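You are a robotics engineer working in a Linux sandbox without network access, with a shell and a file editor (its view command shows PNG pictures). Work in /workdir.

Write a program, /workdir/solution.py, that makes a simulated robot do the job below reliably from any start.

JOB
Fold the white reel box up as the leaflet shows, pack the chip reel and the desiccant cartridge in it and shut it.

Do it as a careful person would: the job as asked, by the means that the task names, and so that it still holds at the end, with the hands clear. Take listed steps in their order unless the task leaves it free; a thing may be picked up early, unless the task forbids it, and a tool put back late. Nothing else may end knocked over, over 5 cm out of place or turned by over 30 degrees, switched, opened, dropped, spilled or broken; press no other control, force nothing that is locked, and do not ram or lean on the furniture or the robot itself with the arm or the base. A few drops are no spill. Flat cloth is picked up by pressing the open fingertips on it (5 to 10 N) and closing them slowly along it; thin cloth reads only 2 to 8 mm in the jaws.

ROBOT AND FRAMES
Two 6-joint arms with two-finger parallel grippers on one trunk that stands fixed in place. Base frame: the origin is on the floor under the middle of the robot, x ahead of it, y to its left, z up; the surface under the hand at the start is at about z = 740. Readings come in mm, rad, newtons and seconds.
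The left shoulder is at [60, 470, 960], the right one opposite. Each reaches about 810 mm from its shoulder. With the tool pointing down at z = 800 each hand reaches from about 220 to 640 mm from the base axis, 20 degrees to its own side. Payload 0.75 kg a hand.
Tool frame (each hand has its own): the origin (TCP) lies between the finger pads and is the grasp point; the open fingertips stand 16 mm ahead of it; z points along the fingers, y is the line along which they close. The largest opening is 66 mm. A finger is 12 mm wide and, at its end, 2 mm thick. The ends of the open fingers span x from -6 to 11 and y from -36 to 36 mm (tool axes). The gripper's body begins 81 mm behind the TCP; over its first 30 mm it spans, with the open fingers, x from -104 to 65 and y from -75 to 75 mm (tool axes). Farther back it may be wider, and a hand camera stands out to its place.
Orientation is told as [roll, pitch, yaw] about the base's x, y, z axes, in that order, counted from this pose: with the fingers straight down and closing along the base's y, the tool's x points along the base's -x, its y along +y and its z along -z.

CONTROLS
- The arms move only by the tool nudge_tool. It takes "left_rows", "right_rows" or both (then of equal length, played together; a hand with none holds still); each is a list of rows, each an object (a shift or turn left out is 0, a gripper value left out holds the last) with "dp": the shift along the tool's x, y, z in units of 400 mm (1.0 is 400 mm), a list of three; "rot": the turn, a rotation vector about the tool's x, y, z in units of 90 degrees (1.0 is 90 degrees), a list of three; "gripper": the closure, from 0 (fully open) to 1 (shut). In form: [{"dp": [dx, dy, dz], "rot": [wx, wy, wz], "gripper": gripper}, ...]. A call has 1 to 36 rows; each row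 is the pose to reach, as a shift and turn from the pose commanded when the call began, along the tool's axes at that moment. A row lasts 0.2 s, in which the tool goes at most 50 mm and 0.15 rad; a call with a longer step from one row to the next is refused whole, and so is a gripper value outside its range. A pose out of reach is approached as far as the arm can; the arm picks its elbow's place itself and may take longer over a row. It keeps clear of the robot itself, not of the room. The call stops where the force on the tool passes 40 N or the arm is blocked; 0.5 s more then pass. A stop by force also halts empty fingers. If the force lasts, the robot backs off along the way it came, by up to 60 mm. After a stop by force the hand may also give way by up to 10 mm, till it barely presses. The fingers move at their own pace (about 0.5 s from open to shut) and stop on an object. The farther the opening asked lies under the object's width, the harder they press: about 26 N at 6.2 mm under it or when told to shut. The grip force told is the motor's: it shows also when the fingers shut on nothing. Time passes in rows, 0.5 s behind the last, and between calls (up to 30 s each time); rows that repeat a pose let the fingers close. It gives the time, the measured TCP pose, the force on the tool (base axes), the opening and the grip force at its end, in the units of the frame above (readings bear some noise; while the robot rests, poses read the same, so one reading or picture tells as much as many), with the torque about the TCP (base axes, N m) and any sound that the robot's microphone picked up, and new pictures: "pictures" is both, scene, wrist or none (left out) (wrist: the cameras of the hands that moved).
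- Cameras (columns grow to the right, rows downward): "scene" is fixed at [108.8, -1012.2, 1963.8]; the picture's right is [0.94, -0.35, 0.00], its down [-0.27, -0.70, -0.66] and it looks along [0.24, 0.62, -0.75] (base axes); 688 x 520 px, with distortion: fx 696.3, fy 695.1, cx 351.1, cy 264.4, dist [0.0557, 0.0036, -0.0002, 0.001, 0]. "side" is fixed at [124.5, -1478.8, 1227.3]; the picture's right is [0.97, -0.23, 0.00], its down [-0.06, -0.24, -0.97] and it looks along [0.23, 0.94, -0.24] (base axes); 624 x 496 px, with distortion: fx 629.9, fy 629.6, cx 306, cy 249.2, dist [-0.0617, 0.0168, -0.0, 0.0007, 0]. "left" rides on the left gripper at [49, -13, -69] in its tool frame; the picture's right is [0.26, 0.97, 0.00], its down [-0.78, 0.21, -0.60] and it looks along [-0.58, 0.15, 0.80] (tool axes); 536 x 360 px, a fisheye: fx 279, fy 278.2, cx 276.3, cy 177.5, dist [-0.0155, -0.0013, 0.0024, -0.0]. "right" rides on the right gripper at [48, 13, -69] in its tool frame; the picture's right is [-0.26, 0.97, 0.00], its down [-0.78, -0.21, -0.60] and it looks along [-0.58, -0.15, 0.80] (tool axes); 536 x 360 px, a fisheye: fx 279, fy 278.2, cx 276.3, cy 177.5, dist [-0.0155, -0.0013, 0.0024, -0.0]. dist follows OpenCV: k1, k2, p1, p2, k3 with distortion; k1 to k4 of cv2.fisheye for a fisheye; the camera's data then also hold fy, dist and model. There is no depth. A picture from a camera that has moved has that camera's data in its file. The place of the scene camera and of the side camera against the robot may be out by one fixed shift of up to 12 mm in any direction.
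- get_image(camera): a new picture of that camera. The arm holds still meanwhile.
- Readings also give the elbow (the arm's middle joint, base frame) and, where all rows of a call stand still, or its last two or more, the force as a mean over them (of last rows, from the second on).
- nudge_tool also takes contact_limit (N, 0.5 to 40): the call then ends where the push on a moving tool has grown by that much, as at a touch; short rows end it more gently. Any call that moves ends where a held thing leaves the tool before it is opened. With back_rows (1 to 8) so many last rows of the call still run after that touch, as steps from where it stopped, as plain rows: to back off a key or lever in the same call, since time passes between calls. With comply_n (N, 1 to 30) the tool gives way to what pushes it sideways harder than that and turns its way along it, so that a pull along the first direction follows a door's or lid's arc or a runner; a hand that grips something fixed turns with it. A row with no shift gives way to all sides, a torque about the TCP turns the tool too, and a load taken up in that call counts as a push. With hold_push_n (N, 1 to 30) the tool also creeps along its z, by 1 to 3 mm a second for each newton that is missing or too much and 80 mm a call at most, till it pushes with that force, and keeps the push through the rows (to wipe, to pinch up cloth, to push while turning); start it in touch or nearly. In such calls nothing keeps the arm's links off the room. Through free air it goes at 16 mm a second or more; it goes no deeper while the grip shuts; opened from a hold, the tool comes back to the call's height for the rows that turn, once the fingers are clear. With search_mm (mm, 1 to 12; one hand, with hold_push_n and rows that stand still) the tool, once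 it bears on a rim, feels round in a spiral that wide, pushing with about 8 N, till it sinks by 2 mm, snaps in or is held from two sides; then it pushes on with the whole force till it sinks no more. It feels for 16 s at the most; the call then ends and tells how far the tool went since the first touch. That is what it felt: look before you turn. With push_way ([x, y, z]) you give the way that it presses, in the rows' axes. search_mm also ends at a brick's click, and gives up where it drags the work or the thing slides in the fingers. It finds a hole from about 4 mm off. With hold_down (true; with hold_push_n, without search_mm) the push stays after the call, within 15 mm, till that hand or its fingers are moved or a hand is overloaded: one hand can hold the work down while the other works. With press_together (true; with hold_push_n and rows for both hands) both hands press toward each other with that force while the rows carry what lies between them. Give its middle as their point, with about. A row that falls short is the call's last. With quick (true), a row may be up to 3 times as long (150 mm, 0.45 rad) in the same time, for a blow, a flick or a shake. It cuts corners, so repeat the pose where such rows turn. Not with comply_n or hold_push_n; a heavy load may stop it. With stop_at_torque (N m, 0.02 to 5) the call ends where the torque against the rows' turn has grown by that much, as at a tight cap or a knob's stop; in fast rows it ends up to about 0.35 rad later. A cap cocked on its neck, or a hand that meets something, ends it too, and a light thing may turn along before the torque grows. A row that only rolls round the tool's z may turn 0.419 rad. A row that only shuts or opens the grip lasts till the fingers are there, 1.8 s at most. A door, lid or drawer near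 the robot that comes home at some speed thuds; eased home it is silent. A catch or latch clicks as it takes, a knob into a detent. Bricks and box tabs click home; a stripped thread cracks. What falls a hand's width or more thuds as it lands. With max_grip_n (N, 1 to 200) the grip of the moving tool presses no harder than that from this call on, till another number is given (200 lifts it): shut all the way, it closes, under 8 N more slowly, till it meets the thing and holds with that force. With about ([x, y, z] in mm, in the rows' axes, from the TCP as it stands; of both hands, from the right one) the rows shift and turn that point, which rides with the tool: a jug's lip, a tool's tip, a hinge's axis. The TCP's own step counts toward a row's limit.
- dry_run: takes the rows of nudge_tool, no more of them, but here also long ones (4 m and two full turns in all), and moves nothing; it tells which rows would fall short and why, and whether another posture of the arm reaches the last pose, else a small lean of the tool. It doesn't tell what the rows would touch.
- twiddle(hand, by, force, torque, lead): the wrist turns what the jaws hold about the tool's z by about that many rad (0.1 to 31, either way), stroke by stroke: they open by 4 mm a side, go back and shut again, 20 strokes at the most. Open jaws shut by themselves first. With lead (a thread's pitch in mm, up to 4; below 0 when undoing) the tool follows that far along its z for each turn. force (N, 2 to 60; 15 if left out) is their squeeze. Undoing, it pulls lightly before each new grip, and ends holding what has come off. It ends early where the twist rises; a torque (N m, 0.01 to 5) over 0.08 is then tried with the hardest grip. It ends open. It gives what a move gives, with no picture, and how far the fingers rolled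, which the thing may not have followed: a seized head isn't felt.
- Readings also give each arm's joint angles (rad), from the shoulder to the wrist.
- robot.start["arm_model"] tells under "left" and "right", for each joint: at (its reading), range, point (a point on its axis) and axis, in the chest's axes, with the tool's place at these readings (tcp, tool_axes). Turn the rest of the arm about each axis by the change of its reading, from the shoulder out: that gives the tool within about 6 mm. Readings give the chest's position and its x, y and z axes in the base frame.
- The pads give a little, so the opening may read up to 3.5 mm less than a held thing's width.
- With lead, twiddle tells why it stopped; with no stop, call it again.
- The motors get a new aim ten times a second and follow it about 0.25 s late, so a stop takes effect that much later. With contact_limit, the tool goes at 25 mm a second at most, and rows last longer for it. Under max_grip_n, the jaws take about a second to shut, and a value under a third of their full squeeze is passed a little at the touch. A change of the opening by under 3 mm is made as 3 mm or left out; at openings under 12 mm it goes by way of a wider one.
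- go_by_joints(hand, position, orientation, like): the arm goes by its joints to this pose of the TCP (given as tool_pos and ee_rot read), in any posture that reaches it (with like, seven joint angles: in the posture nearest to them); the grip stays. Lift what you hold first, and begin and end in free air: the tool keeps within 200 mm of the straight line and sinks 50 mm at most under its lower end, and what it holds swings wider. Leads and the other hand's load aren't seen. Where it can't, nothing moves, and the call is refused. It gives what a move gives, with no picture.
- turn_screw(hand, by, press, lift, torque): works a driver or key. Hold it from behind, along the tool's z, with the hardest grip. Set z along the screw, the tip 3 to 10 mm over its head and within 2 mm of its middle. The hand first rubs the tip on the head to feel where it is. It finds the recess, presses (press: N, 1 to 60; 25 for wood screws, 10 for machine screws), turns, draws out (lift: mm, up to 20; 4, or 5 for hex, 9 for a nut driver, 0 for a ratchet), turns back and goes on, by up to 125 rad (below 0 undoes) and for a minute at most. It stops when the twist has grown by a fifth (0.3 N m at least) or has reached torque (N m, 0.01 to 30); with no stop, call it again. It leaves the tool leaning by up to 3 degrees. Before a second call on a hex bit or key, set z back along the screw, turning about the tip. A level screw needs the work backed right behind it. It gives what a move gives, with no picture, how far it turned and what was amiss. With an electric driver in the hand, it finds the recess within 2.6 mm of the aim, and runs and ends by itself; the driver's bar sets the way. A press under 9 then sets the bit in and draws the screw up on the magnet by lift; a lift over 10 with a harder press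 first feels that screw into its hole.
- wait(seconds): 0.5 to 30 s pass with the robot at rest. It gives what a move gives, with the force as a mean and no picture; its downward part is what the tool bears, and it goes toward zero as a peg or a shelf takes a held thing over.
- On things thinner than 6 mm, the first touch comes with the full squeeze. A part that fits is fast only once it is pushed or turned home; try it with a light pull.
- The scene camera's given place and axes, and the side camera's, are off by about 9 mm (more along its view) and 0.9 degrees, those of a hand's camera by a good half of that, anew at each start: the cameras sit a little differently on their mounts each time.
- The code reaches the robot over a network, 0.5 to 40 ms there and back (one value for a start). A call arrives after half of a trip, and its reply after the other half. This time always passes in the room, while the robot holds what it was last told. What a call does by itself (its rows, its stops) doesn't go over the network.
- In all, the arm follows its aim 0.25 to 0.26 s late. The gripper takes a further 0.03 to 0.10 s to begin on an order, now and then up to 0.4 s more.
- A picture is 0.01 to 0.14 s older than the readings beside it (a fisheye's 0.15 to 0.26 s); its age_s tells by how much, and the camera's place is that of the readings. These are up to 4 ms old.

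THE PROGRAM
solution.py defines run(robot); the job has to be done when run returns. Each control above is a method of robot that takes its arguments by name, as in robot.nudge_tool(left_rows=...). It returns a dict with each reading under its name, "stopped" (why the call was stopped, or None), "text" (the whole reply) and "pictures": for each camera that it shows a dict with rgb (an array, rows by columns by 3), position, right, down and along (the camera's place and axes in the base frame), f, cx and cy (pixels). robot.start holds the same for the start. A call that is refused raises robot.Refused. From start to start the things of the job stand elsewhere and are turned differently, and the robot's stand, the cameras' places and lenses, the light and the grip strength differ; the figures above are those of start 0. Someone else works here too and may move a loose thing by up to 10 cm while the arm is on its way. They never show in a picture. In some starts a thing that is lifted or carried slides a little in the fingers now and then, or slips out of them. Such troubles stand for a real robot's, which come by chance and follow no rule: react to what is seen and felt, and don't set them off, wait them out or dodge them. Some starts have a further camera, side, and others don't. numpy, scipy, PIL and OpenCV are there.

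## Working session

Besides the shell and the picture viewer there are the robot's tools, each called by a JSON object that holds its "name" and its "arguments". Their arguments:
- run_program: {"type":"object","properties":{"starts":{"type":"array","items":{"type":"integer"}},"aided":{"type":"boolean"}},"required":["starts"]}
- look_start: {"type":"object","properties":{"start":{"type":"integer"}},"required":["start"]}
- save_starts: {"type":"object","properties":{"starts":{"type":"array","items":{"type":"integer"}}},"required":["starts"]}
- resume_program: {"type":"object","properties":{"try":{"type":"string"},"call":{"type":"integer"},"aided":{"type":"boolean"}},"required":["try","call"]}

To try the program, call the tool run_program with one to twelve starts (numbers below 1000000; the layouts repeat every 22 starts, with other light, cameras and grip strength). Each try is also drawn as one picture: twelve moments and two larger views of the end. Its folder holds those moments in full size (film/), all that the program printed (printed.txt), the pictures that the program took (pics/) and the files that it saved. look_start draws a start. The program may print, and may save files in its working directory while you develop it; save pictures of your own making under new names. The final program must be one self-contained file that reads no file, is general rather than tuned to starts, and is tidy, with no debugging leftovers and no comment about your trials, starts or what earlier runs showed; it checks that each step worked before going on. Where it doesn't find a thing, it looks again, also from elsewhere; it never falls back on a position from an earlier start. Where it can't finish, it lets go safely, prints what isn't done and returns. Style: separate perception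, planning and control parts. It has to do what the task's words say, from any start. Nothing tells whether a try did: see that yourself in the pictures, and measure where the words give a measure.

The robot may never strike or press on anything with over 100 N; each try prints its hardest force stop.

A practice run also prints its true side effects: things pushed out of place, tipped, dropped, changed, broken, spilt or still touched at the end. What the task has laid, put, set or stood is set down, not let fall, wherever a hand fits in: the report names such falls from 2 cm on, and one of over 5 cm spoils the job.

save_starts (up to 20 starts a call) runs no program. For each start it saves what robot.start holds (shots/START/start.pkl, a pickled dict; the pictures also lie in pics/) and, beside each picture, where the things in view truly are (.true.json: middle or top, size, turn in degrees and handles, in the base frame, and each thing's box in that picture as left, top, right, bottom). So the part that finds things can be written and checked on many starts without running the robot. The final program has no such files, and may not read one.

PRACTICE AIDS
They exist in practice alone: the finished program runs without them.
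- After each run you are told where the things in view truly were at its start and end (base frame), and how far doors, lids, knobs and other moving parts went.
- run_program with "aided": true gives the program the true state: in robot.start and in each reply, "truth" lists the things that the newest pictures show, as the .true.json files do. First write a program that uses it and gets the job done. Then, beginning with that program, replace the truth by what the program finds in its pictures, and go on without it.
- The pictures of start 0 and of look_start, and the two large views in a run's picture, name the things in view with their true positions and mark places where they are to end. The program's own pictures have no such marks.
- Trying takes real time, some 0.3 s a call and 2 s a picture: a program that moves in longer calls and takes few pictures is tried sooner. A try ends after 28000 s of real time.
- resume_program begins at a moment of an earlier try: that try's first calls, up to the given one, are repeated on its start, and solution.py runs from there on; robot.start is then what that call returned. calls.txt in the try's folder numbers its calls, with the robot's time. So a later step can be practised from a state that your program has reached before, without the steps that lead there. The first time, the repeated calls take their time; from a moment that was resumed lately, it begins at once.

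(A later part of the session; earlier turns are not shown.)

```bash
cd /workdir && ls -la src dev && wc -l src/*.py && python3 dev/lg.py '129*' | head -250
```

```text
dev:
total 228
drwxr-xr-x  3 agent agent 4096 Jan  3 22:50 .
drwxr-xr-x 10 agent agent 4096 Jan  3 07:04 ..
-rw-r--r--  1 agent agent 1074 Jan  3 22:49 cartan.py
-rw-r--r--  1 agent agent  959 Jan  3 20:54 cls.py
-rw-r--r--  1 agent agent  866 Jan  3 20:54 curve.py
-rw-r--r--  1 agent agent  268 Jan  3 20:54 do.py
-rw-r--r--  1 agent agent 1436 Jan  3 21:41 dragan.py
-rw-r--r--  1 agent agent  634 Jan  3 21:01 dup.py
-rw-r--r--  1 agent agent  305 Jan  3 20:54 ed.py
-rw-r--r--  1 agent agent  988 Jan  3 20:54 f1.py
-rw-r--r--  1 agent agent 1207 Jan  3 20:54 f2.py
-rw-r--r--  1 agent agent 3059 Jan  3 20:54 fake.py
-rw-r--r--  1 agent agent  468 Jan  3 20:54 fake2.py
-rwxr-xr-x  1 agent agent  192 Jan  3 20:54 fk
-rw-r--r--  1 agent agent  797 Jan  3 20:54 foldan.py
-rw-r--r--  1 agent agent   11 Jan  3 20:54 free.py
-rw-r--r--  1 agent agent 2310 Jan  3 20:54 grid.py
-rw-r--r--  1 agent agent  910 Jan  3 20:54 jam.py
-rw-r--r--  1 agent agent 1931 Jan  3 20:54 kfit.py
-rw-r--r--  1 agent agent  897 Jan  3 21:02 l13.py
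-rw-r--r--  1 agent agent  377 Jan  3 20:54 lag.py
-rw-r--r--  1 agent agent 1709 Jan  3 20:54 lg.py
-rw-r--r--  1 agent agent 2505 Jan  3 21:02 lib.py
-rw-r--r--  1 agent agent 1181 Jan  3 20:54 map13.py
-rwxr-xr-x  1 agent agent  497 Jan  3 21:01 mk
-rwxr-xr-x  1 agent agent  132 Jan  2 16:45 mk.sh
-rwxr-xr-x  1 agent agent  374 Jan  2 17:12 mkr.sh
drwxr-xr-x  2 agent agent 4096 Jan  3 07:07 old
-rw-r--r--  1 agent agent  605 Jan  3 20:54 ov.py
-rw-r--r--  1 agent agent 1214 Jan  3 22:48 pinan.py
-rwxr-xr-x  1 agent agent  129 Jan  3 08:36 pk
-rw-r--r--  1 agent agent 1175 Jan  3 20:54 poses.py
-rw-r--r--  1 agent agent 1049 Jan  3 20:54 replay.py
-rw-r--r--  1 agent agent 1741 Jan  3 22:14 rollan.py
-rw-r--r--  1 agent agent  915 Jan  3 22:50 rollpl.py
-rw-r--r--  1 agent agent 1126 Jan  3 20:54 scan.py
-rw-r--r--  1 agent agent  679 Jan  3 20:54 sheet.py
-rw-r--r--  1 agent agent 4363 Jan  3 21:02 shim.py
-rw-r--r--  1 agent agent  852 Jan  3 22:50 shv.py
-rw-r--r--  1 agent agent   17 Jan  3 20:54 site.py
-rw-r--r--  1 agent agent 1286 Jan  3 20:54 slow.py
-rw-r--r--  1 agent agent  394 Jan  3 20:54 stops.py
-rw-r--r--  1 agent agent  145 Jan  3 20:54 t1.py
-rw-r--r--  1 agent agent  378 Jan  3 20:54 t2.py
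-rw-r--r--  1 agent agent  404 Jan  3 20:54 t3.py
-rw-r--r--  1 agent agent  170 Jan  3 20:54 t4.py
-rw-r--r--  1 agent agent  559 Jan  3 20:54 tab.py
-rw-r--r--  1 agent agent 1641 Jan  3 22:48 tiltan.py
-rw-r--r--  1 agent agent  444 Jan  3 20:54 ts.py
-rw-r--r--  1 agent agent 1225 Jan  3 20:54 tuckan.py
-rw-r--r--  1 agent agent    7 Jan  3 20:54 two.py
-rw-r--r--  1 agent agent  709 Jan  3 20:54 tx.py
-rw-r--r--  1 agent agent 4215 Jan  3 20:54 whole.py
-rw-r--r--  1 agent agent  784 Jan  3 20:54 why13.py
-rw-r--r--  1 agent agent  541 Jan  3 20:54 wingan.py

src:
total 160
drwxr-xr-x  2 agent agent  4096 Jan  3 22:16 .
drwxr-xr-x 10 agent agent  4096 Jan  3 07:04 ..
-rw-r--r--  1 agent agent 13342 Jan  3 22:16 a_geom.py
-rw-r--r--  1 agent agent 23743 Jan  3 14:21 b_vision.py
-rw-r--r--  1 agent agent  6690 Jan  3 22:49 c_find.py
-rw-r--r--  1 agent agent 11190 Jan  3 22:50 e_plan.py
-rw-r--r--  1 agent agent 21949 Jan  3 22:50 e_plan2.py
-rw-r--r--  1 agent agent 25560 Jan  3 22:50 e_plan3.py
-rw-r--r--  1 agent agent  9721 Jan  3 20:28 f_control.py
-rw-r--r--  1 agent agent 26708 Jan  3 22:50 g_job.py
   335 src/a_geom.py
   450 src/b_vision.py
   115 src/c_find.py
   222 src/e_plan.py
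   364 src/e_plan2.py
   453 src/e_plan3.py
   200 src/f_control.py
   606 src/g_job.py
  2745 total
===== 129_start34
#57 transfer cartridge fit(0,-1,0 q0.76) => 
#88 shove to 395 51 29 => l27:X => l29:X
#103 shove to 424 -41 21 => 
#126 shove to 448 -46 23 => 
#141 shove to 401 33 6 => 
#156 shove to 429 43 9
#88 roll side+ {0.60 r a0f-1s-12} => 8/8?
#192 fold side+ 151 18 {0.91 l a85f-1s-24l8} => 95/94?
#215 tilt side- {0.60 l a70f1s0} => 7/7?
#237 fold side- 151 18 {0.27 r a-85f-1s0l14} => 88/87?
#259 ear bE+ 147 {1.00 l h0l0f-1} => 88/88
#282 ear bE- 147 {0.89 l h180l10f-1} => 89/88 => {1.00 l a0f1s0}
#305 carry to 410 -10 -5
#305 ear fE+ 147 {1.00 r h0l10f1} => 88/88
#339 ear fE- 147 {0.74 r h0l0f1} => 88/87
#362 tilt front {0.52 l a20f1s0} => 12/9 -2/0 -2/0 => {0.91 l a0f1s0}
#380 carry to 392 -35 -5
#380 curl {0.42 r f1s-12} => 47/47 30/30 3/1 r71:X
#413 fold side+ 97 {0.74 r a-85f1s12l14} => {0.96 l a0f1s0}
#426 carry to 410 -10 -5
#426 tuck {0.57 r f1s0} <c> <c> => 89/89 85/80 94/98
#462 seat_tabs {1.00 r f1l0} => 89/89 85/89 94/89 => {1.00 r a0f1s0}
#472 carry to 405 -130 -4
#472 tilt wing+ {0.65 r a60f1s-15} => 12/11
#501 fold wing+ 152 12 {0.68 l a280f-1s-24l8} => 91/91
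#522 tilt wing- {0.60 r a-20f-1s0} => 11/10 => {0.79 r a0f-1s0}
#540 carry to 369 -180 -11
#540 fold wing- 152 12 {0.49 l a280f-1s-12l14} => 89/89
#572 fold wing- 153 12 {0.83 l a280f-1s0l14} => 97/96
#592 tilt flap {0.60 r a0f1s0} => 7/7
#610 fold flap 124 0 {0.85 l a0f1s0l14} => 64/62 => bE+=87/87 => bE-=89/88
#636 raise_lid {0.35 l a0f1s0} => back=37/36? lid=7/8 => {0.78 r a0f1s0}
#659 carry to 400 -35 0
#670 transfer reel fit(-2,-1,-0 q0.39)
#659 lay_in reel => => in box [3 0] [ 3. 2. 12.] fit(3,0,0 q0.53)
#685 transfer cartridge fit(-0,-1,-1 q0.75)
#685 lay_in cartridge => => in box [-2 0] [-2. 2. 30.] fit(-2,0,-59 q0.73) fit(-2,0,75 q0.73) fit(-2,0,30 q0.73) fit(-2,0,-15 q0.73)
#698 close_lid {0.88 r l21} => 93/94 E(-3,-1,-0)
END #723 cpu70 si
===== 129_start35
#59 shove to 355 194 169 => 
#74 shove to 355 312 180 => 
#89 shove to 367 340 205 => 
#104 shove to 344 330 212 => 
#119 shove to 352 314 208 => E(3,1,0)
#134 shove to 419 210 185 => 
#149 shove to 409 210 193
#59 roll side- {0.75 r a80f1s-24} => 4/3
#184 roll side- {0.74 r a80f1s-24} => 9/8
#205 fold side- 151 18 {0.50 l a85f-1s-24l14} => 92/90
#229 tilt side+ {0.78 l a-70f1s0} => 7/8 => {1.00 l a0f1s0}
#247 carry to 370 182 175 => {0.46 l a-60f-1s-20}
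#258 carry to 386 44 162
#247 fold side+ 151 18 {0.15 l a-85f1s0l14} => 79/79? E(3,0,0) => {1.00 l a0f1s0}
#290 carry to 410 110 163
#290 fold side+ 160 18 {0.58 l a40f1s0l8} => 95/96
#323 ear bE+ 147 {0.27 r h0l10f-1} => 84/84?
#349 ear bE- 147 {0.72 r h225l20f1} => 88/88?
#372 ear fE+ 147 {0.58 l h0l0f-1} => 93/88 OFF fE+ 93/88
#392 ear fE- 147 {0.77 l h135l10f-1} => 86/86 => {0.63 l a0f-1s0}
#415 carry to 384 218 180 => {1.00 l a0f1s0}
#426 carry to 356 185 199
#415 tilt front {0.39 r a60f-1s-30} <STOP r11 force> !!40N => 6/2 -2/1 -2/-0 => {1.00 l a0f1s0}
#457 carry to 356 208 183 => {1.00 l a0f1s0}
#468 carry to 327 147 177
#457 curl {0.52 l f1s0} => 47/47 28/29 1/1
#497 tuck {0.74 l f-1s-12} <c> <c> => 89/89 85/80 94/98
#519 seat_tabs {1.00 l f1l0} => 89/89 85/89 94/90 => {1.00 l a0f1s0}
#529 carry to 387 205 184
#529 tilt wing+ {0.53 l a60f1s0} => 9/10?
#558 fold wing+ 152 12 {0.46 r a330f-1s0l8} => 90/92
#579 fold wing+ 153 12 {0.57 r a330f-1s0l14} => 92/94?
#599 tilt wing- {0.43 l a-20f-1s0} => 10/10?
#617 fold wing- 152 12 {0.43 r a330f-1s24l14} => 95/93? OFF side+ 85/91 => l104:X
#642 tilt flap l106:X {0.63 l a0f-1s0} => 7/8
#670 fold flap 124 0 {0.49 r a55f-1s0l14} => 61/60 => bE+=82/82 => bE-=88/88 => {1.00 l a0f1s0}
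#696 carry to 333 155 177
#696 raise_lid {0.35 r a0f-1s0} => back=37/36? lid=7/8 => l119:X => l121:X {0.23 l a0f1s0}
#730 carry to 346 -90 173
#749 transfer reel fit(5,-0,-0 q0.36)
#730 lay_in reel => => in box [-12 9] [-11. 9. 12.] fit(11,-11,-0 q0.60)
#764 nudge_reel 135 15 3 {1.00 r h135f1} => => in box [-6 2. ] [-5. 2. 12.] fit(6,-3,0 q0.63)
#775 nudge_reel 225 3 -3 {1.00 r h225f1} => => in box [-2 6] [-1. 7. 12.] fit(1,-7,0 q0.61)
#786 transfer cartridge fit(-2,2,1 q0.78)
#786 lay_in cartridge => => in box [1 0] [ 3. 1. 30.] fit(-2,-0,-30 q0.74) fit(-1,-13,14 q0.31) fit(-2,-0,60 q0.74) fit(-1,-0,15 q0.74)
#799 close_lid {0.80 l l21} => 94/94
END #824 cpu105 s
===== 129_start44
#57 transfer cartridge fit(-1,-1,0 q0.76)
#88 roll side+ {0.40 r a80f-1s-12} => 8/7?
#108 fold side+ 151 18 {0.23 l a85f-1s-24l8} => 87/87?
#132 fold side+ 152 18 {0.94 l a85f-1s-24l14} => 93/92?
#155 tilt side- {0.32 l a70f1s-15} => 7/7? => {0.40 l a60f-1s-40}
#173 carry to 417 -20 -4
#173 fold side- 151 18 {0.24 l a85f1s0l14} => 93/93?
#206 ear bE+ 147 {0.85 l h315l20f-1} => 86/86?
#232 ear bE- 147 {1.00 l h225l20f-1} => 88/87
#255 ear fE+ 147 {0.81 r h0l0f1} => 87/87
#278 ear fE- 147 {0.91 r h135l20f1} => 85/87
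#304 tilt front {0.46 l a60f1s0} => 12/9 -1/0 -1/0
#322 curl {0.50 r f1s-12} => 46/47 30/29 3/1
#345 fold side+ 97 {0.73 r a-85f1s12l14}
#358 tuck {0.63 r f1s0} <c> <c> => 89/89 85/80 94/98
#383 seat_tabs {1.00 r f1l0} => 89/89 85/89 94/89 => {1.00 r a0f1s0}
#393 carry to 405 -130 -4
#393 tilt wing+ {0.52 r a-20f-1s0} => 11/10
#422 fold wing+ 152 12 {0.57 l a280f-1s-24l8} => 97/96
#443 tilt wing- {0.62 r a-20f-1s0} => 8/9 => {0.90 r a0f1s0}
#461 carry to 387 -180 -11
#461 fold wing- 152 12 {0.15 l a280f1s-12l14} => 93/94
#493 tilt flap {0.62 r a0f1s0} => 8/8
#511 fold flap 124 0 {0.85 l a0f1s0l14} => 63/63 => bE+=87/86 => bE-=87/86
#537 raise_lid {0.35 l a-40f1s0} => back=37/36? lid=7/8
#560 transfer reel fit(-4,-1,-0 q0.30)
#560 lay_in reel => => in box [-14 6] [-15. 7. 12.] fit(-13,9,0 q0.50)
#575 nudge_reel 135 15 3 {1.00 r h135f1} => => in box [-5 -2] [-6. -1. 12.] fit(-6,-1,-0 q0.48)
#586 nudge_reel 225 5 -2 {1.00 r h225f-1} => => in box [3 6] [ 3. 7. 12.] fit(4,6,0 q0.43) => {1.00 r a0f1s-20}
#597 carry to 400 -10 -0
#608 transfer cartridge fit(-5,-1,0 q0.79)
#597 lay_in cartridge => => in box [-0 -0] [ 0. 0. 30.] fit(-11,-1,-1 q0.16) fit(-1,-1,44 q0.77) fit(-1,-1,-0 q0.77) fit(-1,-1,-45 q0.77)
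#621 close_lid {0.80 r l21} => 94/94? E(-3,0,-0)
END #646 cpu59 si
===== 129_start45
#56 transfer cartridge fit(-2,-1,0 q0.78) => 
#87 shove to 416 -34 10 => 
#102 shove to 424 -61 10
#87 roll side+ {0.43 l a-40f-1s24} => 7/7? => 
#139 shove to 401 -3 -3 => <STOP l2 force>
#154 shove to 413 -9 -11 => 
#167 shove to 416 -12 -13 => 
#182 shove to 408 -11 -12
#139 fold side+ 151 18 {0.78 r a-85f1s24l14} => 95/94?
#221 tilt side- {0.80 r a-70f-1s15} => 9/9?
#239 fold side- 151 18 {0.27 l a85f1s0l14} => 91/91?
#261 ear bE+ 147 {0.64 l h315l20f-1} => 86/86?
#284 ear bE- 147 {1.00 l h0l0f-1} => 88/87
#304 ear fE+ 147 {1.00 r h0l0f1} => 80/81
#330 ear fE+ 151 {1.00 r h0l0f1} => 87/88 => {1.00 l a0f1s0}
#350 carry to 428 -10 -12
#350 ear fE- 147 {0.76 r h135l20f1} => 88/89
#384 tilt front {0.47 l a60f-1s30} => 10/9 -2/0 -2/0
#402 curl {0.51 r f-1s-24} => 47/47 30/30 4/1
#424 fold side+ 97 {0.66 r a-85f1s12l14}
#437 tuck {0.74 r f1s12} <c> <c> => 89/89 85/81 94/98
#459 seat_tabs {1.00 r f1l0} => 89/89 85/89 94/89
#469 tilt wing+ {0.36 r a-20f-1s-15 E(3,-2,0)} => 11/10 => {1.00 r a0f1s0}
#487 carry to 405 -130 -4
#487 fold wing+ 152 12 {0.48 l a280f-1s-24l8} => 92/92
#519 tilt wing- {0.65 r a-20f-1s0} => 11/10 => {1.00 r a0f1s-20}
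#537 carry to 387 -180 -11
#537 fold wing- 152 12 {0.44 l a280f-1s-12l14} => 90/91
#569 tilt flap {0.63 r a0f1s0} => 8/8
#587 fold flap 124 0 {0.68 l a0f1s0l14} => 65/63 => bE+=86/86 => bE-=88/86
#613 raise_lid {0.35 l a-40f1s0} => back=36/36? lid=9/8
#636 transfer reel fit(-1,1,0 q0.45)
#636 lay_in reel => => in box [ 3 -3] [ 3. -2. 12.] fit(3,-4,-0 q0.57)
#651 nudge_reel 315 5 -3 {1.00 r h315f1} => => in box [-4 3] [-4. 5. 12.] fit(-3,5,-0 q0.60) => {1.00 r a0f1s-20}
#662 carry to 400 -10 -0
#673 transfer cartridge fit(-2,-3,0 q0.78)
#662 lay_in cartridge => => in box [1 1. ] [ 1. 2. 30.] fit(-1,11,1 q0.12) fit(1,1,45 q0.76) fit(1,1,0 q0.76) fit(1,1,-44 q0.76)
#686 close_lid {0.67 r l21} => 94/94?
END #711 cpu71 si
===== 129_start46
#58 transfer cartridge fit(-0,-1,0 q0.77) => 
#89 shove to 462 44 16 => 
#104 shove to 432 98 3 => 
#119 shove to 428 38 -3 => 
#134 shove to 445 44 1
#89 roll side+ {0.40 r a40f-1s-12} => 8/8? => r36:X => r38:0.57
#171 shove to 435 88 -4 => 
#194 shove to 395 17 -6 => 
#209 shove to 389 19 -5
#171 fold side+ 151 18 {0.76 r a-85f1s24l8} => 95/94? => {0.78 r a-60f1s20}
#247 carry to 410 15 -5
#247 tilt side- {0.59 r a-70f-1s15} => 8/9? => {0.65 l a60f1s-40}
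#276 carry to 428 15 9 => {0.94 l a60f-1s-20}
#287 carry to 428 15 17
#276 fold side- 151 18 {0.50 r a-85f-1s12l14} => 86/86?
#320 fold side- 153 18 {0.48 r a-85f-1s0l14} => 97/94?
#341 ear bE+ 147 {0.92 l h0l0f-1} => 85/85
#365 ear bE- 147 {0.40 l h45l10f1} => 83/81
#386 ear bE- 151 {1.00 l h0l0f-1} => 89/87 => {1.00 l a0f-1s0}
#406 carry to 410 15 -5
#406 ear fE+ 147 {0.99 r h45l10f1} => 88/88?
#440 ear fE- 147 {0.53 r h135l20f1} => 89/89? => {1.00 l a0f1s0}
#463 carry to 410 15 2
#463 tilt front {0.47 l a20f1s0} => 10/8 -2/0 -1/0 => {0.90 l a0f1s0}
#492 carry to 482 40 17
#492 curl {0.39 r f-1s12} => 44/47 39/30 -1/1 r88:X
#526 fold side+ 97 {0.22 l a85f-1s-12l14}
#539 tuck {0.50 r f1s-12} <c> <c> => 89/89? 85/80 94/98? => {0.94 l a0f1s0}
#564 carry to 410 -10 -5
#564 seat_tabs {1.00 r f1l0} => 89/89 85/89 94/89 => {1.00 r a0f1s0}
#585 carry to 405 -105 -4
#585 tilt wing+ {0.51 r a-20f-1s0} => 10/9
#614 fold wing+ 152 12 {0.55 l a280f-1s-12l8} => 92/92
#635 tilt wing- {0.63 r a-20f-1s0} => 9/8
#653 fold wing- 152 12 {0.20 l a280f1s0l14} => 82/83 => {0.83 r a-60f-1s0}
#674 carry to 351 -80 -18 => {1.00 r a-60f-1s0}
#685 carry to 387 -80 -11
#674 fold wing- 160 12 {0.30 l a230f1s0l8} => 99/98
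#717 tilt flap {0.20 r a0f1s30} => 8/8 E(-3,0,-0) => {1.00 r a0f-1s20}
#735 carry to 387 -105 3
#735 fold flap 124 0 {0.51 l a0f1s12l14} => 64/62 => bE+=85/84? => bE-=88/87? => {0.76 r a0f-1s0}
#772 carry to 459 -80 10
#772 raise_lid {0.35 l a-40f1s0} => back=37/36? lid=8/8 => {1.00 r a0f-1s0}
#806 carry to 400 -35 0
#817 transfer reel fit(0,-2,0 q0.42)
#806 lay_in reel => => in box [ 1 -2] [ 2. -1. 12.] fit(1,-2,-0 q0.61)
#832 nudge_reel 225 1 -4 {1.00 r h225f-1} => => in box [8 5] [10. 6. 12.] fit(9,5,0 q0.60) => {1.00 r a0f1s0}
#843 carry to 382 -10 -0
#843 nudge_reel 45 10 4 {0.46 l h45f1} => => in box [ 1 -2] [ 2. -2. 12.] fit(2,-3,-0 q0.60)
#865 nudge_reel 225 1 -4 {1.00 r h225f-1} => => in box [9 5] [10. 6. 12.] fit(9,5,0 q0.59)
#876 nudge_reel 45 10 4 {0.45 l h45f1} => => in box [ 1 -3] [ 2. -3. 12.] fit(2,-3,-0 q0.60)
#887 transfer cartridge fit(-2,-4,-0 q0.78)
#887 lay_in cartridge => => in box [ 0 -2. ] [ 1. -1. 30.] fit(5,8,1 q0.15) fit(0,-2,45 q0.79) fit(0,-2,1 q0.79) fit(0,-2,-44 q0.79)
#900 close_lid {0.43 r l21} => 88/94? E(-3,4,-1) OFF flap 29/86
END #925 cpu123 s
===== 129_start47
#57 transfer cartridge fit(-1,-1,-1 q0.76) => 
#88 shove to 437 -24 -11 => 
#103 shove to 443 -34 -11
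#88 roll side+ {0.54 l a0f1s0} => 7/7?
#138 fold side+ 151 18 {0.91 r a-85f1s24l8} => 94/94?
#162 tilt side- {0.81 r a-70f-1s15} => 6/6?
#180 fold side- 151 18 {0.51 l a85f1s-12l14} => 85/84?
#202 fold side- 154 18 {0.36 l a85f1s-12l14} => 96/95? => {1.00 r a0f1s0}
#224 carry to 410 -10 -12
#224 ear bE+ 147 {0.48 l h315l20f-1} => 84/83?
#261 ear bE- 147 {1.00 l h225l10f-1} => 87/86
#284 ear fE+ 147 {1.00 r h0l0f1} => 87/87 => {1.00 l a0f1s0}
#307 carry to 428 -10 -19
#307 ear fE- 147 {0.56 r h270l10f-1} => 81/81
#341 ear fE- 151 {0.93 r h45l10f1} => 84/85
#361 tilt front {0.49 l a60f1s15} => 12/9 -1/0 -1/0 => {1.00 l a0f1s0}
#379 carry to 428 -35 -19
#379 curl {0.54 r f-1s-12} => 46/47 30/31 3/1
#412 fold side+ 97 {0.67 r a0f-1s24l14}
#425 tuck {0.74 r f1s12} <c> <c> => 89/89 85/80 94/99
#450 seat_tabs {1.00 r f1l0} => 89/89 85/89 94/90 => {1.00 r a0f1s0}
#460 carry to 405 -130 -4
#460 tilt wing+ {0.66 r a60f1s-15} => 11/10
#489 fold wing+ 152 12 {0.49 l a280f-1s-24l8} => 95/95
#511 tilt wing- {0.60 r a-20f-1s0} => 9/8 => {1.00 r a0f1s0}
#529 carry to 405 -180 -4
#529 fold wing- 152 12 {0.16 l a280f1s0l14} => 85/85 => {1.00 r a0f1s0}
#561 carry to 405 -205 -4
#561 fold wing- 157 12 {0.82 l a280f-1s0l14} => 98/97
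#592 tilt flap {0.60 r a0f1s0} => 8/8Exception ignored on flushing sys.stdout:
BrokenPipeError: [Errno 32] Broken pipe
```

```bash
cd /workdir && cat src/[a-y]_*.py > solution.py && python3 -c "import solution" && cat src/g_job.py
```

```text
# ======================================================================================================
# Control: getting about, and looking
# ======================================================================================================

class Mover:
    """Both hands, and moves that keep clear of all that is known to be on the table."""

    def __init__(self, robot):
        self.estimate = Estimate()
        self.rig, self.planner = Rig(robot, self.estimate), Planner(self.estimate)

    @property
    def box(self):
        return self.estimate.box()

    @property
    def things(self):
        return self.planner.things

    def angle(self, name):
        return self.box.angles[name]

    def room(self, hand, load=None):
        return self.planner.room(hand, self.box).beside(self.rig.balls(other(hand)), load)

    def go(self, hand, aim, load=None):
        """Take a clear way through the air."""
        room = self.room(hand, load)
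        goal, margin = room.kinematics.joints(aim.tcp, aim.R)
        if margin < -.03:
            raise Unreachable(f'the {hand} hand cannot reach')
        self.rig.travel(hand, room.way(self.rig.arms[hand].q, goal, max(aim.gap, self.rig.aim(hand).gap)), aim)

    def withdraw(self, *hands):
        for hand in hands or HANDS:
            if np.linalg.norm(self.rig.aim(hand).tcp - rest_aim(hand).tcp) > 5:
                self.go(hand, rest_aim(hand))

    def lift_off(self, *hands, height=35.):
        for hand in hands:
            self.rig.let_up(hand)
        self.rig.move_both({hand: [self.rig.aim(hand).free().shifted(height * EZ)] for hand in hands})

    def let_go(self):
        """Bring the hands clear from wherever a step was broken off."""
        low = {hand: self.rig.actual(hand).free().but(gap=min(self.rig.width(hand) + 25, OPEN), hold=2)
               for hand in HANDS if self.rig.actual(hand).point[2] < TABLE + 220}
        while low:
            ways = [(hand, [aim.shifted(length * unit(EZ - back * aim.R[:, 2]), pace=10) for length in (25, 60)])
                    for hand, aim in low.items() for back in (1, 0, 9)]
            hand, way = max(ways, key=lambda way: self.room(way[0]).ease(way[1]))
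            self.rig.let_up(hand)
            with suppress(Failure):
                self.rig.move(hand, low.pop(hand), *way)
        for hand in 2 * HANDS:
            with suppress(Failure):
                self.withdraw(hand)


class Observer(Mover):
    """Keeps the estimate of the box and the sites of the things up to date."""

    def views(self, shots):
        return [(self.estimate.camera(shot)[0], shot.tones) for shot in shots]

    def shot_from(self, hand, aim):
        self.go(hand, aim)
        return self.rig.shot(hand)

    def survey(self, shift=0.):
        """Pictures of the whole table."""
        shots = []
        for hand in HANDS:
            shots += [self.shot_from(hand, aim.shifted(shift * EX)) for aim in survey_aims(hand)]
            self.withdraw(hand)
        return shots + [self.rig.shot('scene')]

    def find_box(self, nearby):
        """Look for the box, first near its last place if it has one; gives the pictures."""
        for shift in (0, 50, -40):
            shots = self.survey(shift)
            if locate_box(self.estimate, shots, self.views(shots), nearby and shift >= 0):
                return shots
        raise Failure('the box was not found')

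    def find_things(self, names, shots):
        for name in names:
            for shift in (50, -40, None):
                site, shown = find_thing(self.views(shots), name, self.planner.blocks(PARTS[name]) + panel_blocks(self.box))
                if shown.sum() > .6:
                    self.things[name] = site
                    break
                if shift is None:
                    raise Failure(f'the {name} was not found')
                shots = shots + self.survey(shift)

    def get_bearings(self):
        """Find everything, and learn the arms' errors from close looks at the blank."""
        for hand in HANDS:
            self.rig.synchronise(hand, 20)
            self.rig.shot(hand)
        self.withdraw()
        shots = self.find_box(nearby=False)
        self.find_things(('leaflet', 'reel'), shots)
        for hand in HANDS:
            for aim in self.planner.close_looks(self.box, hand):
                self.estimate.update(self.shot_from(hand, aim))
            self.withdraw(hand)
        self.find_things(('leaflet', 'reel', 'cartridge'), shots)
        self.planner.edge = find_table_edge(self.views(shots))
        return self.views(shots)

    def glance(self, hand):
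        """Update the estimate from where a hand is; tells whether the box was seen."""
        return self.estimate.update(self.rig.shot(hand)) is not None

    def look_at(self, *names):
        """Measure the place of the box and the angles of some panels near what is expected; gives the pictures."""
        shots, seen = [], False
        for hand, aim in self.planner.viewpoints(self.estimate.shapes(self.box)[0], ('base', *names)[-1]):
            with suppress(Unreachable):
                shots.append(self.shot_from(hand, aim))
                seen = self.estimate.update(shots[-1], .6, 50) or seen
            self.withdraw(hand)
            if seen and all(self.estimate.angle_spread(name) < 2.5 for name in names):
                break
        return shots if seen else self.find_box(nearby=True)

    def inspect(self, *names):
        """Measure the box after it has been handled. A panel that is not where it was expected is sought at all angles."""
        self.estimate.loosen_place(3, .02)
        for name, angle in self.box.angles.items():
            self.estimate.loosen_angle(name, 1.5 if abs(angle) > 4 else .5)
        shots = self.look_at(*names)
        for name in names:
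            for guess in (45, 100, 0, None):
                if not self.estimate.in_doubt(name):
                    break
                if guess is None:
                    raise Failure(f'{name} cannot be seen')
                self.estimate.expect_angle(name, guess, 30)
                shots = self.look_at(name)
        return shots

    def seen_in_box(self, name):
        """Where (u, v) a thing lies in the open box, if it does."""
        for _ in range(2):
            site = find_packed(self.views(self.inspect()), name, self.box)
            if site is not None:
                return self.box.local(vec(*site[:2], TABLE))[:2]
        return None


# ======================================================================================================
# Control: skills
# ======================================================================================================

def front_shapes(*shapes):
    return [{'front': (front, 3), 'top': (top, 3), 'inner': (inner, 3)} for front, top, inner in shapes]


def lid_shapes(*shapes):
    return [{'back': (back, 3), 'lid': (lid, 3)} for back, lid in shapes]


# What to expect of the hinges after some skills: angle and spread.
CURLED = front_shapes((9, 0, 0), (15, 5, 2), (25, 8, 2), (36, 12, 2), (47, 29, 2), (49, 42, 2))
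BENT_OVER = front_shapes((49, 42, 2), (50, 50, 25), (51, 53, 62), (42, 55, 50), (52, 42, 76))
TUCKED = {'front': (89.5, 1), 'top': (85, 1.5), 'inner': (94, 1.5), 'front ear+': (89.6, .5), 'front ear-': (89.6, .5), 'side+': (89.7, 1), 'side-': (89.7, 1)}
RAISED = lid_shapes((35, 9), (26, 6), (44, 12), (35, 20), (35, 30), (18, 30), (1, 28), (2, 0))
AJAR = {'back': (90.3, .7), 'lid': (75, 3), 'back ear+': (90, .5), 'back ear-': (90, .5)}
SHUT = {'back': (87.7, 1), 'lid': (94, 1.5), 'flap': (86, 1)}
SPRUNG = [shape | {'flap': (60, 10)} for shape in lid_shapes((50, 50), (42, 44), (38, 30), (38, 18), (35, 9), (60, 53), (72, 56), (84, 66), (86, 77))]


class Worker(Observer):
    """Each skill brings the box to where it can be done, does it, and tells the estimate what to expect."""

    def prepare(self, step):
        """Slide the box to where a step can be done, and plan it."""
        plan = self.planner.plan(self.box, step)
        for tried in range(5):
            route = self.planner.route_for(self.box, step) if plan.ease < Planner.FAIR - .07 * tried else []
            if not route:
                break
            self.slide_box(route[0])
            plan = self.planner.plan(self.box, step)
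        return plan

    def approach(self, starts):
        """Bring the hands to their starts; tells whether the box is still where it was when they were planned."""
        def unmoved(planned=self.box.site):
            return np.linalg.norm((self.box.site - planned) * vec(1, 1, 200)) < 8

        for inspected in (False, True):
            for hand, aim in starts.items():
                self.go(hand, aim)
            if (self.glance(hand) or inspected) and unmoved():
                return True
            self.withdraw(*reversed(starts))
            self.inspect()
            if not unmoved():
                break
        return False

    def begin(self, step, here=False):
        """Bring both hands to their starts and pin the box; gives the plan and the rest of the working hand's path."""
        for _ in range(4):
            plan = self.planner.plan(self.box, step) if here else self.prepare(step)
            if plan.ease < Planner.LEAST:
                raise Unreachable('the hands cannot reach the box')
            helper = other(plan.hand)
            starts = {helper: plan.helper(self.box)[0][0]} if plan.helper else {}
            if self.approach(starts | {plan.hand: plan.way.path(self.box)[0][0].but(gap=OPEN)}):
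                break
        else:
            raise Failure('the box does not keep still')
        if plan.way.pins:
            _, touch, (press,) = plan.helper(self.box)
            self.rig.move(helper, *touch)
            self.rig.push(helper, press.force, -EZ)
            self.estimate.loosen_place(2, .012)
            self.glance(plan.hand)
        (start,), *stages = plan.way.path(self.box)
        if start.gap < OPEN:
            self.rig.move(plan.hand, start.but(hold=1))
        return plan, stages

    def end(self, plan):
        if plan.way.pins:
            self.lift_off(other(plan.hand))
        self.withdraw(plan.hand, other(plan.hand))

    def follow(self, hand, stages):
        for stage in stages:
            self.rig.move(hand, *stage)

    def check_grip(self, hand):
        if self.rig.width(hand) < 1:
            raise Failure('the wall is not between the fingers')

    def slide_box(self, site):
        """Move the box toward a site: by an upright wall as far as one hold allows, or else by shoves."""
        walls = tuple(name for name in WALLS if self.angle(name) > 72)
        for share in (1, .7, .45, .25):
            goal = self.box.site + share * (site - self.box.site)
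            if walls and self.planner.plan(self.box, carry_step(walls, goal)).ease > .1:
                return self.carry(walls, goal)
        for plan, goal in islice(iter(lambda: self.planner.shove(self.box, site), None), 6):
            self.shove(plan, goal)

    def carry(self, walls, site):
        plan, (grip, *stages) = self.begin(carry_step(walls, site), here=True)
        self.rig.move(plan.hand, *grip)
        self.check_grip(plan.hand)
        self.estimate.expect_place(*site, 5, .04)
        self.estimate.loosen_angle(plan.way['name'], 2.5)
        self.follow(plan.hand, stages)
        self.end(plan)
        self.inspect()

    def shove(self, plan, site):
        """The mat holds the fingertip back, so each stroke is aimed further by what the last one lagged."""
        hand, lead, ((above,), down, strokes) = plan.hand, np.zeros(3), plan.way.path(self.box)
        if not self.approach({hand: above}):
            return
        self.rig.move(hand, *down)
        self.estimate.expect_place(*site, 10, .05)
        with suppress(Stopped):
            for aim in strokes + strokes[-1:]:
                self.rig.move(hand, aim.shifted(lead), hold_push_n=3)
                lead += .7 * np.clip(aim.point - self.rig.actual(hand).point, -20, 20) * vec(1, 1, 0)
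        self.rig.move(hand, self.rig.actual(hand).free().shifted(35 * EZ, pace=12))
        self.withdraw()
        self.inspect()

    def meet_edge(self, hand, edge):
        """Slide a fingertip along the table until it bears on an edge; gives how far that is from the plan."""
        way, table = unit(edge.force), self.rig.actual(hand).point[2]
        last, extra = self.rig.actual(hand).point, 0.
        for _ in range(6):
            self.rig.push(hand, edge.force + extra * way - (3 - extra / 2) * EZ, way)
            point = self.rig.actual(hand).point
            beyond, moved, last = (point - edge.point) @ way, (point - last) @ way, point
            if beyond > 6 or point[2] > table + 2.2:
                raise Failure('the fingertip went over the edge')
            if beyond > 2.8 or moved < .8 and (beyond > -2 or extra > 3):
                break
            extra += 2 * (moved < .8)
        return way * beyond + EZ * (point - edge.point)[2]

    def roll(self, name):
        plan, (approach, (edge,), *strokes) = self.begin(roll_step(name))
        self.rig.move(plan.hand, *approach)
        shift = self.meet_edge(plan.hand, edge)
        self.estimate.expect_angle(name, 8, 5)
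        self.follow(plan.hand, ([aim.shifted(shift) for aim in stroke] for stroke in strokes))
        self.end(plan)

    def tilt(self, name):
        plan, (grip, up, down) = self.begin(tilt_step(name))
        self.estimate.loosen_angle(plan.way['name'], 3.5)
        self.estimate.expect_angle(name, 9, 5)
        for stage in (grip, up):
            self.rig.move(plan.hand, *stage)
            self.check_grip(plan.hand)
        self.rig.move(plan.hand, *down)
        self.end(plan)

    def fold(self, name, final, dwell=0):
        plan, (approach, *strokes, leave) = self.begin(fold_step(name, final))
        hand, crease = plan.hand, Crease.of(self.box, name, plan.way['along'])
        self.estimate.expect_angle(name, max(final - 58, self.angle(name)), 10)
        for ear in (ear for ear in HINGES if PANELS[ear][0] == name and final > 110):
            self.estimate.expect_angle(ear, self.angle(ear) - 15, 10)
        self.rig.move(hand, *approach, *strokes[0])
        with suppress(Stopped):
            for stroke in strokes[1:] + 3 * (final > 110) * [[strokes[-1][-1].but(hold=1)]]:
                if crease.angle(self.rig.actual(hand).point, 2) < final - 2:
                    self.rig.insist(hand, .75)
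                    self.rig.move(hand, *stroke)
            if dwell:
                self.rig.wait(dwell)
        self.rig.let_up(hand)
        self.rig.move(hand, *leave)
        self.end(plan)

    def turn_ear(self, name, final):
        plan, (*strokes, leave) = self.begin(ear_step(name, final))
        self.estimate.expect_angle(name, 84, 10)
        self.estimate.loosen_angle(PANELS[name][0], 3)
        self.follow(plan.hand, strokes)
        self.rig.wait(8)
        self.rig.move(plan.hand, *leave)
        self.end(plan)

    def curl(self):
        plan, stages = self.begin(front_step(curl_path, -2))
        self.estimate.outcomes = CURLED
        self.follow(plan.hand, stages)
        self.end(plan)

    def tuck(self):
        again = self.angle('inner') > 35
        plan, (over, down, press, regrip, leave) = self.begin(front_step(partial(tuck_path, again=again), 3))
        self.estimate.outcomes = BENT_OVER[2:] if again else CURLED[-2:]
        self.rig.move(plan.hand, *over)
        self.estimate.outcomes = TUCKED, *BENT_OVER
        self.rig.move(plan.hand, *down)
        self.estimate.loosen_place(5, .05)
        for stage in (press, regrip + press, regrip + press):
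            if self.rig.clicks < 2:
                self.rig.move(plan.hand, *stage)
                self.rig.relax(plan.hand)
        self.rig.move(plan.hand, *leave)
        self.end(plan)

    def seat_tabs(self):
        plan, stages = self.begin(seat_step())
        self.estimate.outcomes = TUCKED, *BENT_OVER[2:]
        self.follow(plan.hand, stages)
        self.end(plan)

    def raise_lid(self):
        plan, (*stages, leave) = self.begin(raise_step(flat=self.angle('back') + self.angle('lid') < 8))
        self.estimate.loosen_angle('flap', 5)
        self.estimate.outcomes = RAISED
        self.follow(plan.hand, stages)
        self.rig.wait(10)
        self.rig.move(plan.hand, *leave)
        self.end(plan)

    def nudge_reel(self, heading, off, goal):
        plan, stages = self.begin(nudge_step(heading, off, goal))
        self.follow(plan.hand, stages)
        self.end(plan)

    def holds(self, hand, name):
        return abs(self.rig.width(hand) - {'reel': REEL_WIDTH, 'cartridge': 2 * CARTRIDGE[1]}[name]) < 6

    def take(self, name):
        """Pick a thing up from the table; gives the hand that holds it, and the path that would put it back."""
        for tried in range(6):
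            if name not in self.things:
                self.find_things([name], self.survey())
            plan = self.planner.take(self.box, name)
            if plan.ease < Planner.LEAST:
                raise Unreachable(f'the {name} is out of reach')
            views = self.views([self.shot_from(plan.hand, plan.way.path(self.things[name])[0][0])])
            site, shown = fit_site(views, SHAPES[name], self.things[name], vec(6, 6, .1))
            if shown[0] > {'reel': .28, 'cartridge': .6}[name] * (1 - tried / 12):
                (above,), grip, lift = plan.way.path(site)
                self.follow(plan.hand, (grip, lift))
                if self.holds(plan.hand, name):
                    del self.things[name]
                    self.things.update({'holder': site} if name == 'reel' else {})
                    return plan.hand, [[*lift[::-1], grip[1]], [grip[0].but(hold=3), above]]
            self.let_go()
            del self.things[name]
        raise Failure(f'the {name} could not be picked up')

    def transfer(self, name, path_for):
        """Take a thing and lay it down along the path for the hand that has it."""
        hand, back = self.take(name)
        try:
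            (above,), *stages = path_for(hand)
            self.go(hand, above, name)
        except Unreachable:
            self.follow(hand, back)
            raise
        if not self.holds(hand, name):
            raise Failure(f'the {name} slipped out of the fingers')
        self.follow(hand, stages)
        self.withdraw()

    def lay_in(self, name):
        def path_for(hand):
            plan = self.planner.plan(self.box, lay_step(name, hand))
            if plan.ease < Planner.LEAST:
                raise Unreachable(f'the {hand} hand cannot reach into the box')
            return plan.way.path(self.box)

        if name not in self.things:
            self.find_things([name], self.survey())
        self.prepare(lay_step(name, self.planner.take(self.box, name).hand))
        self.transfer(name, path_for)

    def check_lid(self, hand, most):
        if -self.rig.lag(hand)[2] > most:
            raise Failure('the lid does not go down')

    def tuck_flap(self, plan, downs):
        """With the lid held ajar, get the flap behind the front wall, so that the lid sinks under the hand on it."""
        front, rear = plan.hand, other(plan.hand)
        self.estimate.loosen_place(2, .015)
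        self.estimate.outcomes = AJAR,
        self.glance(front)
        self.estimate.outcomes = SHUT, *SPRUNG
        *_, sweep, rub, release, _, _ = plan.way.path(self.box)
        self.rig.move(front, *sweep)
        for down in downs:
            self.rig.move_both({front: rub, rear: [down]})
            if self.rig.lag(rear)[2] > -5.5:
                break
        self.rig.move(front, *release)
        self.check_lid(rear, 6.5)

    def close_lid(self):
        plan, (block, clear, *_) = self.begin(shut_step())
        front, rear = plan.hand, other(plan.hand)
        behind, *over, downs, off = plan.helper(self.box)
        self.rig.move(front, *block)
        self.estimate.outcomes = SPRUNG
        try:
            for stage in over:
                self.rig.move(rear, *stage)
                self.check_lid(rear, 8)
            self.rig.move(front, *clear)
            self.tuck_flap(plan, downs)
        except Failure:
            self.rig.move(rear, self.rig.actual(rear).free(), over[0][-2].free(), *behind)
            raise
        *_, press, leave = plan.way.path(self.box)
        self.rig.move(front, *press)
        self.rig.move(rear, *off)
        self.rig.wait(15)
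        self.rig.move(front, *leave)
        self.estimate.outcomes = SHUT, SPRUNG[-2]
        self.end(plan)
        self.estimate.outcomes = SHUT, *SPRUNG


# ======================================================================================================
# The job
# ======================================================================================================

class Job(Worker):
    """The steps in the leaflet's order; each is measured, and repeated if it has not worked."""

    def attempt(self, what, skill):
        """Try a skill; if it is broken off, bring the hands clear."""
        try:
            skill()
            self.planner.setbacks = 0
        except Failure as trouble:
            print(f'{what}: {trouble}')
            self.planner.setbacks += 1
            self.let_go()
            self.estimate.loosen_place(8, .05)

    def achieve(self, what, done, skill, panels, tries=5):
        for _ in range(tries):
            if not done():
                self.attempt(what, skill)
                self.inspect(*panels)
        if not done():
            raise Failure(f'{what} did not work')

    def stand_up(self, name, least, final, dwell):
        """Bend a panel a little so that a fingertip fits under it, then fold it over so far that it springs back upright."""
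        finals = [final]

        def skill():
            if self.angle(name) < 5:
                return self.tilt(name) if max(map(self.angle, WALLS)) > 72 else self.roll(name)
            if self.angle(name) > least - 25:
                finals.append(min(finals[-1] + max(least - self.angle(name), 1), 165))
            self.fold(name, finals[-1], dwell)

        self.achieve(f'folding {name}', lambda: self.angle(name) >= least, skill, [name], 10)

    def clear_space(self, views):
        """Put the cartridge aside if it lies where the blank needs to turn."""
        site = self.planner.parking(self.box, lambda points: bare_mat(views, points))
        if site is not None:
            self.attempt('putting the cartridge aside', lambda: self.transfer('cartridge', partial(self.planner.set_down, self.box, site)))
            self.find_things(['cartridge'], self.survey())

    def fold_sides(self):
        for name in self.planner.order_of_sides(self.box):
            self.stand_up(name, 88, 151, 18)

    def fold_ears(self, names=EARS, least=83.5):
        for name in names:
            finals = iter((147, 151, 153, 155, 155))
            self.achieve(f'folding {name}', lambda: self.angle(name) >= least, lambda: self.turn_ear(name, next(finals)), [name])

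    def fold_front(self):
        """Roll the front in over the ears, and press it till both tabs have clicked into their slots."""
        panels = ['front', 'top', 'inner']

        def stands():
            return self.angle('front') > 84 and self.angle('top') + self.angle('inner') > 165

        def skill():
            if self.angle('front') < 5:
                return self.tilt('front')
            if self.angle('front') < 35:
                return self.curl()
            if not stands():
                self.rig.clicks = 0
                for side in WALLS[:2]:
                    if self.angle(side) < 88:
                        self.fold(side, 97)
            self.attempt('tucking the inner wall in', self.tuck)
            self.inspect(*panels)
            if stands():
                self.seat_tabs()

        self.achieve('rolling the front wall in', lambda: stands() and self.rig.clicks >= 2, skill, panels, 8)

    def fold_lid(self):
        for name, least, final, dwell in (('wing+', 90, 152, 12), ('wing-', 90, 152, 12), ('flap', 52, 124, 0)):
            self.stand_up(name, least, final, dwell)

    def fold_back(self):
        """An ear that has sprung out would keep the back wall down."""
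        def skill():
            for ear in EARS[:2]:
                self.estimate.loosen_angle(ear, 7)
                self.inspect(ear)
            self.fold_ears(EARS[:2], 82.5)
            self.raise_lid()

        self.achieve('raising the back wall', lambda: self.angle('back') > 20, skill, ['back', 'lid'], 4)

    def pack(self, name):
        """Lay a thing in the box; gives where (u, v) it lies."""
        for _ in range(3):
            self.attempt(f'packing the {name}', lambda: self.lay_in(name))
            place = self.seen_in_box(name)
            if place is not None:
                return place
        raise Failure(f'the {name} does not lie in the box')

    def pack_reel(self):
        """Lay the reel in, and centre it between the places where the wings will come down."""
        place, goal = self.pack('reel'), vec(.37 * (max(self.angle('wing-'), 90) - max(self.angle('wing+'), 90)), 4)
        for _ in range(4):
            if place is not None and abs(place - goal).max() > 5.5:
                heading = max((45, 135, 225, 315), key=lambda heading: (place - goal) @ polar(1, heading))
                self.attempt('centring the reel', lambda: self.nudge_reel(heading, place @ polar(1, heading), goal @ polar(1, heading)))
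                place = self.seen_in_box('reel')

    def shut(self):
        self.achieve('shutting the lid', lambda: self.angle('back') + self.angle('lid') > 178.5, self.close_lid, ['lid'])

    def steps(self):
        return {'find the things': lambda: self.clear_space(self.get_bearings()), 'fold the sides up': self.fold_sides,
                'fold the ears in': self.fold_ears, 'roll the front wall in': self.fold_front, 'fold the wings and the flap': self.fold_lid,
                'raise the back wall': self.fold_back, 'pack the reel': self.pack_reel, 'pack the cartridge': lambda: self.pack('cartridge'),
                'shut the box': self.shut}


def run(robot):
    job = Job(robot)
    for done, step in enumerate(job.steps().values()):
        try:
            step()
        except (Failure, robot.Refused) as trouble:
            print(f'Stopped, since {trouble}. Not done: {", ".join(list(job.steps())[done:])}.')
            with suppress(Failure, robot.Refused):
                job.let_go()
            return
    print('The box is folded, packed and shut.')
```

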